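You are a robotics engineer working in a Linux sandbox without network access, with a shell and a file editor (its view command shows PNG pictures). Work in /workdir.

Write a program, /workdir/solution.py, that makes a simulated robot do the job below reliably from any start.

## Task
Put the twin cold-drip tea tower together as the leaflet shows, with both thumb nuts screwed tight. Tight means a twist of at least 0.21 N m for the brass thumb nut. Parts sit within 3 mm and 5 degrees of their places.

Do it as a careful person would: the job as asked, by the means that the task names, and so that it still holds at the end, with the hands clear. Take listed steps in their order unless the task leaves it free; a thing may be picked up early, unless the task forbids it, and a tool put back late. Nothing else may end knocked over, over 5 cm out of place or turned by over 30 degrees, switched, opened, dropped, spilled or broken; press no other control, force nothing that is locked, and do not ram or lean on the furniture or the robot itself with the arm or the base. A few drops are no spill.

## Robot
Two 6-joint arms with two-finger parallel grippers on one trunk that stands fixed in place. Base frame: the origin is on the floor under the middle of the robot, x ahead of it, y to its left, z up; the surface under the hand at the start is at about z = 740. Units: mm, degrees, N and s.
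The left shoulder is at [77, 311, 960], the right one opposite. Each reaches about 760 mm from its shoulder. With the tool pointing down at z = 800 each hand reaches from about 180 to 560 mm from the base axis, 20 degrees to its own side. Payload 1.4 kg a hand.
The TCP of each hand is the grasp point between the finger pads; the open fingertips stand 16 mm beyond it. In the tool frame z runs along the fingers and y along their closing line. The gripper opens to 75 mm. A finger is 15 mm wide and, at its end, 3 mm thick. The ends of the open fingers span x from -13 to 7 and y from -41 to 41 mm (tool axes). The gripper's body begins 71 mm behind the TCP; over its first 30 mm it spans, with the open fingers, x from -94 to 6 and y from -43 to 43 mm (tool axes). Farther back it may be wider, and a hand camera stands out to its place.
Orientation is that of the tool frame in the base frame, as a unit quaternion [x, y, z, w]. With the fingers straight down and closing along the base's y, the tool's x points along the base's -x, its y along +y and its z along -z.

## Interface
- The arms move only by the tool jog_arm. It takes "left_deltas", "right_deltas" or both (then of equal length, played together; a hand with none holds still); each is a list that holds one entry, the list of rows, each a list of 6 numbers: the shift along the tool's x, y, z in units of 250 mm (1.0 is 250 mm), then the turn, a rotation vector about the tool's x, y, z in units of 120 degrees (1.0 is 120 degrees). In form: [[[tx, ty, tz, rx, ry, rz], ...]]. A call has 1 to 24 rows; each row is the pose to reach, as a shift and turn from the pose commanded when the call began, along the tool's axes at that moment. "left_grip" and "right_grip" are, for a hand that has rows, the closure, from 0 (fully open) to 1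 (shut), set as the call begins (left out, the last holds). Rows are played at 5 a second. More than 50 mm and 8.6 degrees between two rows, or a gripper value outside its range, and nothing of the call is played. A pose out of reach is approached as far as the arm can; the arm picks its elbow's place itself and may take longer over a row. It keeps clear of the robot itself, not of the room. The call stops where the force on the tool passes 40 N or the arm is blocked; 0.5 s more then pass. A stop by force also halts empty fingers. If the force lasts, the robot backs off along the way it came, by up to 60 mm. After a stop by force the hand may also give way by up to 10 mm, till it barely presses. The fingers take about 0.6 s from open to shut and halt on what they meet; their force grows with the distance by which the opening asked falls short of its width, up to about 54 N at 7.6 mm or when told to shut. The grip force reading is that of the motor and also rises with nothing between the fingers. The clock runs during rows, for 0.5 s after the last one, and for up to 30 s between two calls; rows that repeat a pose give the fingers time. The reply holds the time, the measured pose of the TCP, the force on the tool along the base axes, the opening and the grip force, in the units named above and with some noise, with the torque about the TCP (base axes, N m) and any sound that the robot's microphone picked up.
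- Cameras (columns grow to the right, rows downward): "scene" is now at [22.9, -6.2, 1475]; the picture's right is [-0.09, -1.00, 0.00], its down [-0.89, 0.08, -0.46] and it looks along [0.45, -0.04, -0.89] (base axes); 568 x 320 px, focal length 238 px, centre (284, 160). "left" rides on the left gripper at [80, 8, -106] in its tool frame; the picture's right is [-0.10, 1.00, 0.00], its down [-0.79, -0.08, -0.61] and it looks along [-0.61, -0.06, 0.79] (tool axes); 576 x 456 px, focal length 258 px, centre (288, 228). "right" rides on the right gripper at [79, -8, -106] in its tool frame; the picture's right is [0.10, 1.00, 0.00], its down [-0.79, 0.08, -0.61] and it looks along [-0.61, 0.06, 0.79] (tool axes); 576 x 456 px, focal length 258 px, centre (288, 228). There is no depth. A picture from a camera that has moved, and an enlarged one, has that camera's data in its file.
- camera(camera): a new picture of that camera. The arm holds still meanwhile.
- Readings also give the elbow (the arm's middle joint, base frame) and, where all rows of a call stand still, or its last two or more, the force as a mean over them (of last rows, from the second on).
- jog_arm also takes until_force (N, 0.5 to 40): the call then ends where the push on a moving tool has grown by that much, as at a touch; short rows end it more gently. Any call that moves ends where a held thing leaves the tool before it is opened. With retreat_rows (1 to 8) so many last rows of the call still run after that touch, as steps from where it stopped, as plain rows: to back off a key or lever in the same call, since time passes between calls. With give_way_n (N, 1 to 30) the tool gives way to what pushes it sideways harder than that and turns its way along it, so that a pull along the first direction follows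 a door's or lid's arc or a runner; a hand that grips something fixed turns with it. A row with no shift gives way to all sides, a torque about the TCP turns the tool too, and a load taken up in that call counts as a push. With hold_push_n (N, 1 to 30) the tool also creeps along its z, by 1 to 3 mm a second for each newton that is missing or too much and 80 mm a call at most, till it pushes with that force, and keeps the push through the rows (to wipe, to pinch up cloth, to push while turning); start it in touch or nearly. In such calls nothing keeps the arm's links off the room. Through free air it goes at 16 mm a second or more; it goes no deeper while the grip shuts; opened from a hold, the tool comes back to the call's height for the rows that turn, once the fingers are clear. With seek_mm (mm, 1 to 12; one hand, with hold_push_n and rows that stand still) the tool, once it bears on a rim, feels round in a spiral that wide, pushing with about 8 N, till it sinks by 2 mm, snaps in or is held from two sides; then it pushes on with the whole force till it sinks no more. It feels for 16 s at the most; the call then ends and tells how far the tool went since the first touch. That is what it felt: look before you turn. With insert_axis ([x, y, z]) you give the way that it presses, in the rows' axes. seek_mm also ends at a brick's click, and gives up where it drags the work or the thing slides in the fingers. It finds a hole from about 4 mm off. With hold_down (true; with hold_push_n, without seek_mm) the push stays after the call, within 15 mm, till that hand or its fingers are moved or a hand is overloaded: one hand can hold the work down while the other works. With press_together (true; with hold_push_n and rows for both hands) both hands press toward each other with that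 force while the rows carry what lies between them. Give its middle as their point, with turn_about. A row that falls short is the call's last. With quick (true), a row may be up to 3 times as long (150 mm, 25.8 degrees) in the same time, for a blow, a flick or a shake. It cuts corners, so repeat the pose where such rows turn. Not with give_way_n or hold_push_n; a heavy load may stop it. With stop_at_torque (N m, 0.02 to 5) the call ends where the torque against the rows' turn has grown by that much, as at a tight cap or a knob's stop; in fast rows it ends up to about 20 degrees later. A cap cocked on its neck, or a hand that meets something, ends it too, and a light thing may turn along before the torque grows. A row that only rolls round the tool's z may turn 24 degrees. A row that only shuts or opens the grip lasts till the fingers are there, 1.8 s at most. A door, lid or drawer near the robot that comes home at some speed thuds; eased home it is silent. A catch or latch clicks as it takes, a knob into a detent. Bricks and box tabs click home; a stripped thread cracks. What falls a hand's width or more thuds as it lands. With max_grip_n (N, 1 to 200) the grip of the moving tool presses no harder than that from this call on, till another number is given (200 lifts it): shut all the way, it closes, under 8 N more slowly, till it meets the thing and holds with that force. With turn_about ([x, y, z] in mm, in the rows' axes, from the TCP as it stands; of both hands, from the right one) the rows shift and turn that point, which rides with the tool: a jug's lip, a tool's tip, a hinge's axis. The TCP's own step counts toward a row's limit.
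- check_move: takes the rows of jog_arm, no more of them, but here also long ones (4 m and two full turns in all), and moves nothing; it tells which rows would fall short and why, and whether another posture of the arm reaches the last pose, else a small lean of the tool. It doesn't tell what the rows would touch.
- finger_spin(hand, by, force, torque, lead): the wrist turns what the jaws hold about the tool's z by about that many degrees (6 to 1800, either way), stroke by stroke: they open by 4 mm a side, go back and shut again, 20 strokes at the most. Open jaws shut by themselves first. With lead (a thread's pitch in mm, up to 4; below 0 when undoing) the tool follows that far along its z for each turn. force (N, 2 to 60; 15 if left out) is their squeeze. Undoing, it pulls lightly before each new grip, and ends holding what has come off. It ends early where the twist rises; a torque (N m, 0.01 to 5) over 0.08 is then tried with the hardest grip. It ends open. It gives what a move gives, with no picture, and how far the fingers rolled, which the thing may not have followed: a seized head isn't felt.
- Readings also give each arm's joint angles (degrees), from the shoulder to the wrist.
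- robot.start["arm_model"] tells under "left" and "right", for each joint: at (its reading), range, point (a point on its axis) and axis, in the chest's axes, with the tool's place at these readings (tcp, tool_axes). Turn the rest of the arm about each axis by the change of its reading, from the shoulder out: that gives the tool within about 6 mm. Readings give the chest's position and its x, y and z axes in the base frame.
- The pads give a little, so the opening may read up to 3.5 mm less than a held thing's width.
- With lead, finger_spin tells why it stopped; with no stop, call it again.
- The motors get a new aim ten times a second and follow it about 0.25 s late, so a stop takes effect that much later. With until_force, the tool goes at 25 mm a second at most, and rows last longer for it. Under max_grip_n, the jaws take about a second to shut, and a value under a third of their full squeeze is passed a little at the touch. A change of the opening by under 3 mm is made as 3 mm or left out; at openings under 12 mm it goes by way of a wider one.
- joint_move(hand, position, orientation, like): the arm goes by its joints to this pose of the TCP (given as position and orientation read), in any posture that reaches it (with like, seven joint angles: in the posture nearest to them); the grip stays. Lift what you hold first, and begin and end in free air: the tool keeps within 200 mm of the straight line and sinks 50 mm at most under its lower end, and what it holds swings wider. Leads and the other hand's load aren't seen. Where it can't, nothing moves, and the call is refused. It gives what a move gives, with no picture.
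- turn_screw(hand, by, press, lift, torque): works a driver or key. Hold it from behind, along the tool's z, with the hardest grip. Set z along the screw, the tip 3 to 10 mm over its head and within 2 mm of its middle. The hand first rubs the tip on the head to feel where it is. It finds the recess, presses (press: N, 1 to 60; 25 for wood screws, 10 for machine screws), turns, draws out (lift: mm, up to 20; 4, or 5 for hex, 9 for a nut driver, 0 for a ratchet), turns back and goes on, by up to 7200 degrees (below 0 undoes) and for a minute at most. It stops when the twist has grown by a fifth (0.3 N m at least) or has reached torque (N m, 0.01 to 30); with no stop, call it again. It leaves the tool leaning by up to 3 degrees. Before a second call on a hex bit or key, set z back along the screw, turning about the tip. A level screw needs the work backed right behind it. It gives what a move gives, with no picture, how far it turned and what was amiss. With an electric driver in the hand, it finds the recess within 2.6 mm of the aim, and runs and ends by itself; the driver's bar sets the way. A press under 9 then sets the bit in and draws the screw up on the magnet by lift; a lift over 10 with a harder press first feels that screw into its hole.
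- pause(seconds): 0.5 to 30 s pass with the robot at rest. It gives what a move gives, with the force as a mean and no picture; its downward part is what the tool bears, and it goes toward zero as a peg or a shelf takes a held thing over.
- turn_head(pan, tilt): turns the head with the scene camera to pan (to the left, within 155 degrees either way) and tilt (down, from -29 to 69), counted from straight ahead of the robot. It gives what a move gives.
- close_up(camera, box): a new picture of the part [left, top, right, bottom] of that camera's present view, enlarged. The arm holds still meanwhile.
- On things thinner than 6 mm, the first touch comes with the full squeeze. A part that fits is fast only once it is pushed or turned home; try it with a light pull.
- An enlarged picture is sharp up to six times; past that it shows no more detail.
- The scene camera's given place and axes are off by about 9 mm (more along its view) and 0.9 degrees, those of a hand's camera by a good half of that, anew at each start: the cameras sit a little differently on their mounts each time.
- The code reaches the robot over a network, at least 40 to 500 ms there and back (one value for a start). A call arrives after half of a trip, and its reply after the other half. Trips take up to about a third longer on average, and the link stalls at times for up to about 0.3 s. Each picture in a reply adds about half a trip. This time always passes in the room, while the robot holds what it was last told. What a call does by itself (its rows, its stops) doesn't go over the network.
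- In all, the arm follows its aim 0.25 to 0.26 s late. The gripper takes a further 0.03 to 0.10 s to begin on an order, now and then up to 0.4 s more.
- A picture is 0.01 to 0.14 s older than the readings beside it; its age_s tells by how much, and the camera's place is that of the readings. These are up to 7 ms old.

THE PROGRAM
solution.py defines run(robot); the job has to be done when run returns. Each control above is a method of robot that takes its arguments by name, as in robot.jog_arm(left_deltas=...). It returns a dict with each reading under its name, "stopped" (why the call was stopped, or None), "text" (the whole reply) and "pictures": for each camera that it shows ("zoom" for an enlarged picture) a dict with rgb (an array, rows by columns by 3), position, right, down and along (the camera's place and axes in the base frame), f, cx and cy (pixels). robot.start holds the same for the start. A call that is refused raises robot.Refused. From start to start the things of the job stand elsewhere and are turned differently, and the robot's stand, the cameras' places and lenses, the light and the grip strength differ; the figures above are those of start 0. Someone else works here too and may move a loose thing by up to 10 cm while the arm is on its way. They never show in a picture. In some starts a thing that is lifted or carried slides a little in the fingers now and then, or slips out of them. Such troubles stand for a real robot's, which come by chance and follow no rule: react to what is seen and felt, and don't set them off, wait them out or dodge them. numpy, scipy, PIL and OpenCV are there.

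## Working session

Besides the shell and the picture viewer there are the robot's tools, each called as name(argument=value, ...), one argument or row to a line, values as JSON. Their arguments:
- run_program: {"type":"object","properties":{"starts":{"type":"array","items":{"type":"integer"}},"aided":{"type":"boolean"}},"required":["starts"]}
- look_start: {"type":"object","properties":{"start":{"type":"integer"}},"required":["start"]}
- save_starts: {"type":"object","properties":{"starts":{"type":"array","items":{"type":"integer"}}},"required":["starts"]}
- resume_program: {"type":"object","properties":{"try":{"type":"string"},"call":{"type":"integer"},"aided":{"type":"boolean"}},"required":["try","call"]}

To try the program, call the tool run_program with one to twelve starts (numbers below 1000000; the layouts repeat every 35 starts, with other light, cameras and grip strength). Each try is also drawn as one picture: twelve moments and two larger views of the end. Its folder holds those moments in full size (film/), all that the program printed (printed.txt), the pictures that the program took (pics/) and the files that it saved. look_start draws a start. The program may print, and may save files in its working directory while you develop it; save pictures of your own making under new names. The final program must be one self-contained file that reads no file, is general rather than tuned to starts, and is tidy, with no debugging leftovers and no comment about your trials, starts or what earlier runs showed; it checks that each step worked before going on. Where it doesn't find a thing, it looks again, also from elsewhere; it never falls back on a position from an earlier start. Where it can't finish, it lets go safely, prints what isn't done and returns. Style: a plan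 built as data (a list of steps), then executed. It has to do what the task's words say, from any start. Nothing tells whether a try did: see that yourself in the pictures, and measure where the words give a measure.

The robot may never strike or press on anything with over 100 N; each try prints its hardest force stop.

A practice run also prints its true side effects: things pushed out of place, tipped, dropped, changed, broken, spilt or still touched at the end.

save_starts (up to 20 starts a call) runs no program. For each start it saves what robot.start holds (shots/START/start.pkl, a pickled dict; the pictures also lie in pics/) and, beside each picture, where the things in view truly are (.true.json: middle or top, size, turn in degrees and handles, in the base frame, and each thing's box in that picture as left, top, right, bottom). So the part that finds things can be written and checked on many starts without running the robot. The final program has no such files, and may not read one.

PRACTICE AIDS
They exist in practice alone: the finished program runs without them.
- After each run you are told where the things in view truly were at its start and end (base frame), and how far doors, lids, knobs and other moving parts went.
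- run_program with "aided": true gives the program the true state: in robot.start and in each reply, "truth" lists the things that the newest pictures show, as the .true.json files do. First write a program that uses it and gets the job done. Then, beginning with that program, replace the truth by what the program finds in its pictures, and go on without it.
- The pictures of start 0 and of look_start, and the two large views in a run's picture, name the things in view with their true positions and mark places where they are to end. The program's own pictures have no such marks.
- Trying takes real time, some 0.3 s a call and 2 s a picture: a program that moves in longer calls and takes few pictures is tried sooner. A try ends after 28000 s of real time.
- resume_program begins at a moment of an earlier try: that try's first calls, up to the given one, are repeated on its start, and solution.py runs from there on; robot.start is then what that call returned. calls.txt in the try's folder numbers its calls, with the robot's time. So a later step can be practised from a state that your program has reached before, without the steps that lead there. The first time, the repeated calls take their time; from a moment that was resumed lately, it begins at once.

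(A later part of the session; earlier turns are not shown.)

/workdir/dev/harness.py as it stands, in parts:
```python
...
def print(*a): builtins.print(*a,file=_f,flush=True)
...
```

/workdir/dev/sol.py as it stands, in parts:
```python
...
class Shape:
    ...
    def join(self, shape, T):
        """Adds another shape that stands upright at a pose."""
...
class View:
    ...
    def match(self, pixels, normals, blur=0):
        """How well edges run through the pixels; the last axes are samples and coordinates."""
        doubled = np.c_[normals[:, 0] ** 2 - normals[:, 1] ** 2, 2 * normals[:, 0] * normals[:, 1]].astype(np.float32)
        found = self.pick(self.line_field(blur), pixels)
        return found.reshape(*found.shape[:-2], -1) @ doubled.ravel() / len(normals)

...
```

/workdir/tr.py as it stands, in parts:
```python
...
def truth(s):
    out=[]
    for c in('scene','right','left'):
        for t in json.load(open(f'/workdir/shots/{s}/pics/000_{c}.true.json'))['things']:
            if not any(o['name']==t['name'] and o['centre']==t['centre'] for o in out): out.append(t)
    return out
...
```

```bash
cd /workdir; ls runs/027_start70 | head -50; tail -30 runs/027_start70/truth.txt; grep -E "seated [0-9]|home\?" runs/027_start70/out.txt | cut -c1-120; cat runs/027_start70/printed.txt | tail -5
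```

```text
calls.txt
ck_0065.pkl
ck_0104.pkl
ck_0139.pkl
ck_0168.pkl
ck_0204.pkl
ck_0283.pkl
ck_0315.pkl
ck_0348.pkl
ck_0395.pkl
ck_0458.pkl
ck_0493.pkl
ck_0524.pkl
ck_0612.pkl
ck_0670.pkl
ck_0712.pkl
ck_0825.pkl
ck_0957.pkl
ck_0992.pkl
ck_1023.pkl
ck_1071.pkl
film
film.png
log.pkl
out.txt
pics
printed.txt
solution.py
truth.txt
v
#1240 walnut lid [326.0, -179.0, 784.0] 15.0 1
#1271 walnut lid [419.0, 38.0, 1087.0] -26.0 1
#1272 walnut lid [351.0, -230.0, 822.0] -138.0 18
#1273 walnut lid [324.0, -294.0, 781.0] -150.0 8
#1277 walnut lid [324.0, -297.0, 758.0] -150.0 0
#1298 walnut lid [322.0, -295.0, 786.0] -150.0 0
#1300 walnut lid [403.0, 16.0, 1105.0] -160.0 0
#1301 walnut lid [410.0, 30.0, 1087.0] -160.0 0
#1316 walnut lid [414.0, 35.0, 1088.0] -160.0 3
#1320 walnut lid [416.0, 38.0, 1088.0] -160.0 1
#1323 walnut lid [417.0, 39.0, 1087.0] -159.0 1
#1327 walnut lid [418.0, 40.0, 1088.0] -160.0 2
#1328 walnut lid [323.0, -171.0, 963.0] 90.0 5
#1334 walnut lid [578.0, -416.0, 782.0] 45.0 5
#1337 walnut lid [576.0, -421.0, 754.0] 45.0 6
#1339 walnut lid [577.0, -421.0, 752.0] 45.0 6
#1341 walnut lid [577.0, -423.0, 749.0] 47.0 0
#1357 walnut lid [581.0, -422.0, 750.0] 46.0 0
#1358 walnut lid [577.0, -422.0, 781.0] 46.0 1
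#1363 walnut lid [416.0, 33.0, 1089.0] 141.0 3
#1371 walnut lid [418.0, 38.0, 1089.0] 141.0 3
#1374 walnut lid [417.0, 37.0, 1087.0] 140.0 0
#1376 walnut lid [420.0, 41.0, 1088.0] 141.0 1
#1379 walnut lid [423.0, 45.0, 1088.0] 140.0 2
#1384 walnut lid [421.0, 46.0, 1087.0] 140.0 3
#1385 walnut lid [320.0, -169.0, 785.0] 61.0 9
#1390 walnut lid [322.0, -179.0, 784.0] 165.0 1
#1393 walnut lid [320.0, -178.0, 757.0] 166.0 0
#1394 walnut lid [321.0, -177.0, 758.0] 165.0 0
#1395 walnut lid [324.0, -176.0, 750.0] 165.0 1
  #91 home? 0.38 235.82
  #99 home? 0.24 1.86
  #104 seated 0.61 0.29 [0.18 0.59 0.29 0.3 -0.27 0]
  #126 home? 0.65 235.99
  #134 home? 0.31 0.54
  #139 seated 0.50 1.60 [-0.26 0.43 1.6 0.27 -0.3 -0]
  #163 home? 0.75 0.88
  #168 seated 1.12 0.36 [-0.85 -0.73 0.36 -0.21 0.32 -0]
  #199 home? 1.21 1.47
  #204 seated 0.72 0.35 [-0.66 -0.28 0.35 -0.21 -0.18 -0]
  #267 home? 0.62 135.10
  #275 home? 0.68 9.22
  #278 home? 0.89 1.93
  #283 seated 0.45 0.71 [-0.34 0.25 0.59 0.09 0.06 0.02]
  #307 home? 0.21 12.91
  #310 home? 1.59 0.86
  #315 seated 1.04 0.72 [0.1 -1.04 0.72 0.16 0.07 0]
  #340 home? 1.20 16.15
  #343 home? 0.89 0.98
  #348 seated 1.47 0.74 [0.8 -1.23 0.74 0.43 -0.33 0]
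  #377 home? 2.70 39.69
  #381 home? 2.37 1.06
  #384 home? 3.14 0.88
  #387 home? 2.64 1.05
  #395 seated 2.49 0.54 [1 -2.28 0.54 0.65 0.22 0]
  #440 home? 1.56 38.37
  #444 home? 3.01 1.08
  #447 home? 2.96 1.21
  #450 home? 3.11 1.41
  #458 seated 2.54 0.91 [0.76 -2.42 0.91 0.53 0.24 0]
  #481 home? 1.51 125.79
  #488 home? 0.54 0.31
  #493 seated 0.14 0.24 [-0.06 -0.12 0.24 0.18 -0.47 0]
  #513 home? 0.30 123.23
  #519 home? 0.52 1.14
  #524 seated 0.37 1.18 [-0.27 0.26 1.18 0.03 -0.36 -0]
  #594 home? 0.68 22.39
  #599 home? 1.89 11.73
  #604 home? 2.22 3.23
  #607 home? 1.46 0.78
  #612 seated 1.04 1.08 [-0.95 0.09 0.71 -0.04 -0.19 0.17]
  #653 home? 2.06 -0.73
  #656 home? 2.09 -0.75
  #659 home? 2.11 -0.77
  #662 home? 2.06 -0.75
  #670 seated 0.45 0.53 [-0.24 -0.38 0.53 0 0 0]
  #704 home? 0.67 3.44
  #707 home? 0.83 1.43
  #712 seated 0.20 1.26 [-0.17 -0.11 1.26 0 0 -0]
  #984 home? 2.04 16.41
  #987 home? 1.75 1.44
  #992 seated 1.10 0.57 [-0.94 0.58 0.57 0.69 -0.15 -0]
  #1012 home? 0.73 11.90
  #1015 home? 2.19 1.35
  #1018 home? 1.55 1.42
  #1023 seated 1.36 -0.22 [-1.22 -0.58 -0.22 0.88 -0.19 -0]
  #1054 home? 2.52 2.68
  #1057 home? 1.83 3.04
  #1060 home? 1.33 2.96
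  #1063 home? 1.36 2.77
  #1071 seated 1.22 0.36 [-1.09 -0.55 0.36 0.32 -0.46 -0]
```

```bash
cd /workdir; sed -n '/^def round_/,$p;' src/20_shapes.py | head -5; sed -n '95,217p' src/20_shapes.py
```

```text
        points = np.vstack(points)
        return points[distinct(points, 0.8 * step, len(points))]

    def planes_at(self, T):
        return self.planes @ inverse(T)

    def contour(self, eye, step):
        """Points about a step apart on the edges as seen from eye, their tangents and edge numbers."""
        points, tangents = [], []
        segments = list(self.lines)
        for x, y, z0, r0, z1, r1 in self.walls:
            radius_at_eye = r0 + (r1 - r0) * (eye[2] - z0) / (z1 - z0)
            cosine = radius_at_eye / max(np.hypot(eye[0] - x, eye[1] - y), 1e-6)
            if abs(cosine) < 0.97:
                for a in np.arctan2(eye[1] - y, eye[0] - x) + np.arccos(cosine) * np.array([-1, 1]):
                    segments.append(np.array([[x + r * np.cos(a), y + r * np.sin(a), z] for r, z in ((r0, z0), (r1, z1))]))
        for a, b in segments:
            count = int(min(np.linalg.norm(b - a) / step, 40))
            points.append(a + (b - a) * ((np.arange(count) + 1) / (count + 1))[:, None])
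            tangents.append(np.tile(unit(b - a), (count, 1)))
        for x, y, z, radius in self.rings:
            a = np.linspace(0, 2 * np.pi, int(np.clip(2 * np.pi * radius / step, 8, 48)), endpoint=False)
            points.append(np.c_[x + radius * np.cos(a), y + radius * np.sin(a), z + 0 * a])
            tangents.append(np.c_[-np.sin(a), np.cos(a), 0 * a])
        edges = np.repeat(np.arange(len(points)), [len(p) for p in points])
        return np.vstack(points), np.vstack(tangents), edges


def hidden(points, eye, planes):
    """Which points lie behind one of the convex solids, seen from eye."""
    if not len(planes) or not len(points):
        return np.zeros(len(points), bool)
    if len(points) > 2000:
        return np.concatenate([hidden(chunk, eye, planes) for chunk in np.array_split(points, len(points) // 1000)])
    at_eye = (planes[..., :3] @ eye + planes[..., 3]).astype(np.float32)
    at_point = (planes[..., :3] @ points.T + planes[..., 3:]).astype(np.float32)
    near = ~((at_eye > 0) & (at_point.min(2) > 0)).any(1)
    at_eye, at_point = at_eye[near][..., None], at_point[near]
    rise = at_eye - at_point
    crossing = -at_point / np.where(np.abs(rise) < 1e-6, 1e-6, rise)
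    enters = np.where(rise <= -1e-6, crossing, 0).max(1)
    leaves = np.where(rise > -1e-6, crossing, 1).min(1)
    return (np.maximum(enters, 0) < np.minimum(leaves, 1)).any(0)


def grown(planes, margin):
    return planes - np.array([0, 0, 0, margin])


ROD_X, SEAT_X, SLAB, ROD_TOP = 112.0, 45.0, 22.0, 264.0
SIDES = (-1, 1)


def base_shape():
    shape = Shape().box((-135, 135), (-55, 55), (0, SLAB))
    for side in SIDES:
        shape.lathe([(3.95, SLAB), (3.95, 160), (3.95, 240), (3.7, 262), (3.1, ROD_TOP)], [(3.0, ROD_TOP)], (side * ROD_X, 0))
        shape.ring(26.7, SLAB, (side * SEAT_X, 0))
    return shape


def shelf_shape():
    shape = Shape().box((-130, 130), (-28, 28), (0, 12))
    for side, z in itertools.product(SIDES, (0, 12)):
        shape.ring(4.8, z, (side * ROD_X, 0)).ring(12, z, (side * SEAT_X, 0))
    return shape


def vessel_shape(radius, height, wall):
    outline = [(7.8, 0), (10.9, 5), (10.9, 20), (radius - 1.8, 20), (radius, 22), (radius, height)]
    return Shape().lathe(outline, [(7.8, 0), (radius - 1.8, 20), (radius, height)]).lined(radius, 26, height, wall)


def leaflet_shape():
    corners = [(-212, 2, 3), (212, 2, 3), (212, 155, 265), (-212, 155, 265)]
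    shape = Shape().hull(np.array(corners + [(-212, 175, 0), (212, 175, 0)], float))
    for k in range(4):
        shape.line(corners[k - 1], corners[k])
    return shape


SHAPES = {
    "base": base_shape(),
    "shelf": shelf_shape(),
    "spacer": Shape().lathe([(11.92, 0), (11.92, 100)], [(11.92, 0), (11.92, 100), (5.9, 0), (5.9, 100)]),
    "flask": Shape().lathe([(25.2, 0), (29, 9), (29, 50), (20, 70), (21, 79)], [(25.2, 0), (21, 79), (17.9, 79)]),
    "chamber": vessel_shape(23, 72, 3),
    "tank": vessel_shape(28, 92, 2),
    "filter": Shape().lathe([(18.5, 1.4), (18.5, 5), (2, 5), (2, 52), (6.45, 52), (6.45, 66.5), (5, 68)],
                            [(18.5, 1.4), (18.5, 5), (6.45, 52), (5, 68)]),
    "lid": Shape().lathe([(24.5, 0), (24.5, 6.5), (28.5, 6.5), (28.5, 19)], [(28.5, 6.5), (28.5, 19), (5.4, 19)]),
    "nut": Shape().lathe([(14.7, 0), (14.7, 16)], [(14.7, 0), (14.7, 16), (4.1, 0), (4.1, 16)]),
    "needle": Shape().lathe([(2, 0), (2, 77), (8.8, 77), (8.8, 93), (7.3, 95)], [(8.8, 77), (7.3, 95)]),
    "caddy": Shape().box((-125, 125), (-25, 85), (0, 8)).box((-125, 125), (35, 85), (8, 80)),
    "rack": Shape().box((-148, 148), (-35, 35), (0, 28)),
    "leaflet": leaflet_shape(),
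}
# The things that are not round, and the headings in degrees at which they are looked for.
BULKY = {"base": (0, 180), "shelf": (0, 180), "rack": (0, 180), "caddy": (-180, 0), "leaflet": (-130, -50)}


class Thing:
    """Something at a pose. Once it belongs to the tower, its seat is its proper pose on the base."""

    def __init__(self, shape, T, kind=None):
        self.shape, self.T, self.kind, self.seat = shape, T, kind, None

    def planes(self):
        return self.shape.planes_at(self.T)

    def corners(self):
        return apply(self.T, np.vstack(self.shape.corners))

    def centre(self):
        return apply(self.T, self.shape.centre())


def standing(T):
    return T[2, 2] > np.cos(12 * DEG)


def planes_of(things):
    return np.vstack([np.zeros((0, FACES, 4))] + [thing.planes() for thing in things])
```

```bash
cd /workdir; cat > dev/final.py <<'E'
import sys,re,numpy as np,glob
SEATS={'spacer':[(112,812),(112,924)],'flask':[(45,796)],'shelf':[(0,868),(0,980)],'chamber':[(45,890)],'filter':[(45,913)],'nut':[(112,994)],'tank':[(45,1012)],'lid':[(45,1060)],'needle':[(45,1040)]}
for run in sorted(sys.argv[1:]):
    L=[]
    for l in open(run+'/truth.txt'):
        m=re.match(r'#(\d+) (.*) \[(.*)\] (\S+) (\S+)',l)
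        if m: L.append((int(m[1]),m[2].split()[-1],np.array(eval(m[3])),float(m[4]) if m[4]!='None' else 0,float(m[5]) if m[5]!='None' else 0))
    B=[e for e in L if e[1]=='base']
    if not B: print(run,'no base');continue
    b=B[-1];a=np.radians(b[3]);R=np.array([[np.cos(a),np.sin(a)],[-np.sin(a),np.cos(a)]])
    if R[0,0]>0: R=-R
    o=[]
    for k,S in SEATS.items():
        w=[]
        for x,z in S:
            for s in ((-1,1) if x else (1,)):
                c=[(R@(e[2][:2]-b[2][:2])-(s*x,0),e[2][2]-z,e[4]) for e in L if e[1]==k]
                c=[e for e in c if np.hypot(*e[0])<12 and abs(e[1])<14]
                w.append('%.1f/%d%s'%(np.hypot(*c[-1][0]),c[-1][1],'/t%d'%c[-1][2] if c[-1][2]>1 else '') if c else '-')
        o.append(k[:2]+' '+' '.join(w))
    print(run[5:],'base moved %.0f'%np.linalg.norm(B[0][2]-b[2]),'|',' | '.join(o))
E
python3 dev/final.py runs/027_*; grep -E "filter|chamber|base" runs/027_start70/truth.txt | tail -32
```

```text
027_start37 base moved 0 | sp 0.4/1 1.9/1 - 1.1/13 | fl 1.8/1 - | sh - - | ch - - | fi - - | nu - - | ta - - | li - - | ne - -
027_start46 base moved 0 | sp 1.2/0 0.9/0 - - | fl 0.4/1 1.4/1 | sh - - | ch - - | fi - - | nu - - | ta - - | li - - | ne - -
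027_start59 base moved 0 | sp 0.6/0 0.9/0 - 0.6/13 | fl 1.5/1 1.4/1 | sh 1.4/1 0.0/11 | ch 1.2/0 - | fi - - | nu - - | ta - - | li - - | ne - -
027_start70 base moved 0 | sp 0.2/0 1.0/0 0.2/0 1.0/0 | fl 1.0/0 1.0/0 | sh 1.0/0 1.0/0 | ch 1.1/0 1.2/0 | fi 3.0/0 3.1/0 | nu - - | ta 0.5/0 - | li - - | ne - -
#302 amber leaf chamber [474.0, -32.0, 913.0] 163.0 0
#305 amber leaf chamber [474.0, -31.0, 903.0] 163.0 0
#308 amber leaf chamber [475.0, -30.0, 890.0] 163.0 1
#325 amber leaf chamber [655.0, -455.0, 805.0] -46.0 3
#326 amber leaf chamber [656.0, -456.0, 806.0] -46.0 3
#327 amber leaf chamber [423.0, 14.0, 956.0] 2.0 6
#328 amber leaf chamber [402.0, 23.0, 922.0] 4.0 2
#331 amber leaf chamber [402.0, 26.0, 908.0] 5.0 0
#332 amber leaf chamber [404.0, 27.0, 912.0] 4.0 1
#334 amber leaf chamber [404.0, 28.0, 915.0] 4.0 1
#338 amber leaf chamber [406.0, 28.0, 906.0] 4.0 1
#341 amber leaf chamber [406.0, 28.0, 890.0] 4.0 1
#356 steel filter [358.0, -231.0, 810.0] 120.0 1
#358 steel filter [472.0, -30.0, 977.0] 96.0 0
#361 steel filter [472.0, -26.0, 960.0] 96.0 1
#362 steel filter [474.0, -29.0, 961.0] 95.0 1
#364 steel filter [474.0, -29.0, 964.0] 95.0 0
#366 steel filter [475.0, -28.0, 962.0] 95.0 0
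#370 steel filter [474.0, -28.0, 967.0] 95.0 0
#375 steel filter [474.0, -28.0, 952.0] 95.0 0
#378 steel filter [473.0, -29.0, 937.0] 95.0 0
#379 steel filter [475.0, -28.0, 913.0] 95.0 1
#401 steel filter [263.0, -273.0, 774.0] 105.0 0
#425 steel filter [264.0, -273.0, 812.0] 105.0 1
#427 steel filter [401.0, 26.0, 972.0] 82.0 2
#430 steel filter [402.0, 30.0, 960.0] 82.0 1
#431 steel filter [404.0, 29.0, 960.0] 81.0 1
#432 steel filter [405.0, 29.0, 963.0] 81.0 1
#438 steel filter [406.0, 28.0, 950.0] 81.0 1
#441 steel filter [405.0, 28.0, 934.0] 81.0 1
#442 steel filter [407.0, 29.0, 913.0] 81.0 0
#445 steel filter [405.0, 30.0, 913.0] 81.0 1
```

```bash
cd /workdir; awk '/STEP 8/,/CK done 9/' runs/027_start70/out.txt | grep -vE "locate|found|guessed|lead" | cut -c1-170 | head -90
```

```text
STEP 8 fit part: filter at -45 mm along, 139 mm up
  #348 grasp right 27.11 11.64 [356.59 -234.03 738.6] [60 13 13] 30.00 [-3.25 -5.63 71.26] [471.42 -29.59 879]
  #351 confirm fi:0.86/198 | fi:0.79/106
  #351 confirmed [-1.25 0.75 0.56 -0.67 -0.93 -0.01]
  #354 at grasp [1.64 0.66 0.06 0.17 0.28 -0.42]
  #355 shut [2.32 1.03 0.62 0.07 0.49 -0.33] 11.70
  #357 tower 2 0.83 464 [-0.36 0.24 0 0 0 0.1]
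  #360 sight fi:0.91/149 TW:0.83/343 ch:0.75/173 | fi:0.84/88 TW:0.85/384 ch:0.75/151
  #360 doubt [0.39 0.54] grip change [-1.23 -0.95 -0.79 -0.15 -0.4 0.16]
  #368 sight fi:0.90/153 TW:0.82/332 ch:0.77/186 | fi:0.84/89 TW:0.84/405 ch:0.73/170
  #368 doubt [0.36 0.51] grip change [0.08 -0.3 0.25 -0.1 0.06 0.08]
  #368 hover 1.14 3.29 [0.9 -0.7 50.29 0.06 -0.2 0.22]
  #374 sight fi:0.89/154 TW:0.83/336 ch:0.78/182 | fi:0.84/88 TW:0.85/403 ch:0.74/163
  #374 doubt [0.37 0.52] grip change [0.3 0.21 -0.18 -0.05 -0.19 0.01]
  #374 hover 0.84 5.61 [0.84 0.05 52.61 -0.27 -0.13 0.26]
  #375 lower 40 44.50 height 39.75 [1.74 -0.26 39.75 -0.16 -0.2 0.27] [-4.8 -4.4 -3.4]
  #377 sight fi:0.93/79 TW:0.84/315 ch:0.80/221 | fi:0.89/19 TW:0.83/412 ch:0.79/174
  #377 doubt [0.57 0.76] grip change [-0.42 -0.67 0.2 0.12 0.31 -0.01]
  #377 entered? [1.32 39.69] 47
  #377 home? 2.70 39.69
  #378 lower 24.69 33.69 height 25.04 [0.56 -1.15 25.04 -0.11 -0.18 0.27] [9.4 5.9 3.7]
  #379 lower -3 4 height 0.77 [0.54 -2.71 0.77 -0.49 0.08 0.28] [3 1 1.4]
  #381 sight fi:0.91/28 TW:0.81/335 ch:0.82/228 | fi:0.00/0 TW:0.84/451 ch:0.78/143
  #381 doubt [1.99 1.37] grip change [0.36 0.28 0.13 0.02 0.23 -0.04]
  #381 home? 2.37 1.06
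  #384 sight fi:0.92/26 TW:0.81/339 ch:0.84/228 | fi:0.00/0 TW:0.84/451 ch:0.79/143
  #384 doubt [1.94 1.37] grip change [-0.53 0.38 0.29 -0.14 0.13 0.05]
  #384 home? 3.14 0.88
  #387 sight fi:0.91/27 TW:0.83/337 ch:0.82/228 | fi:0.00/0 TW:0.84/450 ch:0.78/139
  #387 doubt [2.01 1.37] grip change [0.22 -0.48 -0.1 0.15 0.05 -0.04]
  #387 home? 2.64 1.05
  #390 sight fi:0.92/27 TW:0.83/334 ch:0.83/228 | fi:0.00/0 TW:0.84/449 ch:0.74/138
  #390 doubt [2.02 1.36] grip change [-0.01 0 -0.25 0.07 0.02 -0.04]
  #395 seated TW:0.89/357 fi:0.91/75 | TW:0.83/625 fi:0.00/10
  #395 seated 2.49 0.54 [1 -2.28 0.54 0.65 0.22 0]
CK done 8 [#395 t917 real1179 cpu113 684MB]
STEP 9 fit part: filter at 45 mm along, 139 mm up
  #395 grasp left 28.09 12.00 [260.81 -206.72 738.59] [60 13 13] 20.00 [-1.15 4.29 72.22] [401.77 28.02 879]
  #400 confirm fi:0.83/202 | fi:0.72/80
  #400 confirmed [-1.24 1.66 0.33 0.5 0.01 0]
  #404 at grasp [0.25 1 -0.47 0.11 0.14 0.03]
  #405 shut [0.33 1.32 -0.29 0.18 0.23 0.01] 0.00
fit part: filter at 45 mm along, 139 mm up: the fingers missed the filter
  #415 tower 2 0.84 674 [-0.3 0.09 0 0 0 0.03]
  #415 grasp right 26.88 10.62 [259.74 -275.42 738.58] [60 13 13] 50.00 [-2.58 -9.62 68.36] [401.77 28.02 879]
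  #419 confirm fi:0.93/166 | fi:0.80/108
  #419 confirmed [-1.66 2.03 1.01 -0.56 -0.45 -0]
  #423 at grasp [-0.29 0.28 -0.45 -0.21 0.1 -0.29]
  #424 shut [0.08 -0.34 0.02 -0.1 0.39 -0.46] 11.70
  #426 tower 2 0.83 484 [-0.6 -0.16 0 0 0 0.02]
  #429 sight fi:0.84/148 TW:0.88/273 ch:0.78/160 | fi:0.80/59 TW:0.89/302 ch:0.80/139
  #429 doubt [0.32 0.58] grip change [-1.36 -0.76 -0.57 0.01 -0.38 0.09]
  #437 sight fi:0.88/150 TW:0.86/274 ch:0.77/168 | fi:0.70/59 TW:0.90/295 ch:0.77/129
  #437 doubt [0.3 0.55] grip change [-0.24 -0.22 0.15 0.03 0.37 -0.01]
  #437 hover 0.60 2.65 [0.43 0.41 49.65 0.59 -0.04 0.19]
  #438 lower 40 44.50 height 38.09 [0.63 0.22 38.09 0.28 0.02 -0.05] [0.6 0.2 0.7]
  #440 sight fi:0.90/74 TW:0.89/269 ch:0.79/226 | fi:0.00/9 TW:0.91/275 ch:0.76/114
  #440 doubt [2.46 1.58] grip change [-0.05 -0.22 -0.05 0.05 -0.32 -0.03]
  #440 entered? [0.39 38.37] 47
  #440 home? 1.56 38.37
  #441 lower 23.37 32.37 height 22.67 [-0.01 -0.1 22.67 0.11 0.04 -0.34] [-0.8 0.3 1.1]
  #442 lower -3 4 height 1.23 [0.34 -3.31 1.23 -0.67 0.2 -0.23] [4.7 4.2 2.6]
  #444 sight fi:0.89/26 TW:0.87/326 ch:0.83/232 | fi:0.00/0 TW:0.90/298 ch:0.82/80
  #444 doubt [2.53 1.6] grip change [0.39 -0.37 -0.29 0.1 -0.13 -0.06]
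  #444 home? 3.01 1.08
  #447 sight fi:0.83/27 TW:0.90/329 ch:0.85/234 | fi:0.00/0 TW:0.89/300 ch:0.73/73
  #447 doubt [2.56 1.64] grip change [0.19 0.05 -0.1 0.01 -0.14 -0.02]
  #447 home? 2.96 1.21
  #450 sight fi:0.91/27 TW:0.89/321 ch:0.85/234 | fi:0.00/0 TW:0.89/298 ch:0.71/76
  #450 doubt [2.55 1.62] grip change [-0.63 0.18 -0.14 -0.04 0.08 0.02]
  #450 home? 3.11 1.41
  #453 sight fi:0.89/28 TW:0.89/317 ch:0.84/233 | fi:0.00/0 TW:0.89/297 ch:0.73/77
  #453 doubt [2.54 1.61] grip change [0.02 0.18 0.21 -0.04 0.1 0.02]
  #458 seated TW:0.88/514 fi:0.90/66 | TW:0.86/422 fi:0.87/30
  #458 seated 2.54 0.91 [0.76 -2.42 0.91 0.53 0.24 0]
CK done 9 [#458 t1054 real1407 cpu131 684MB]
```

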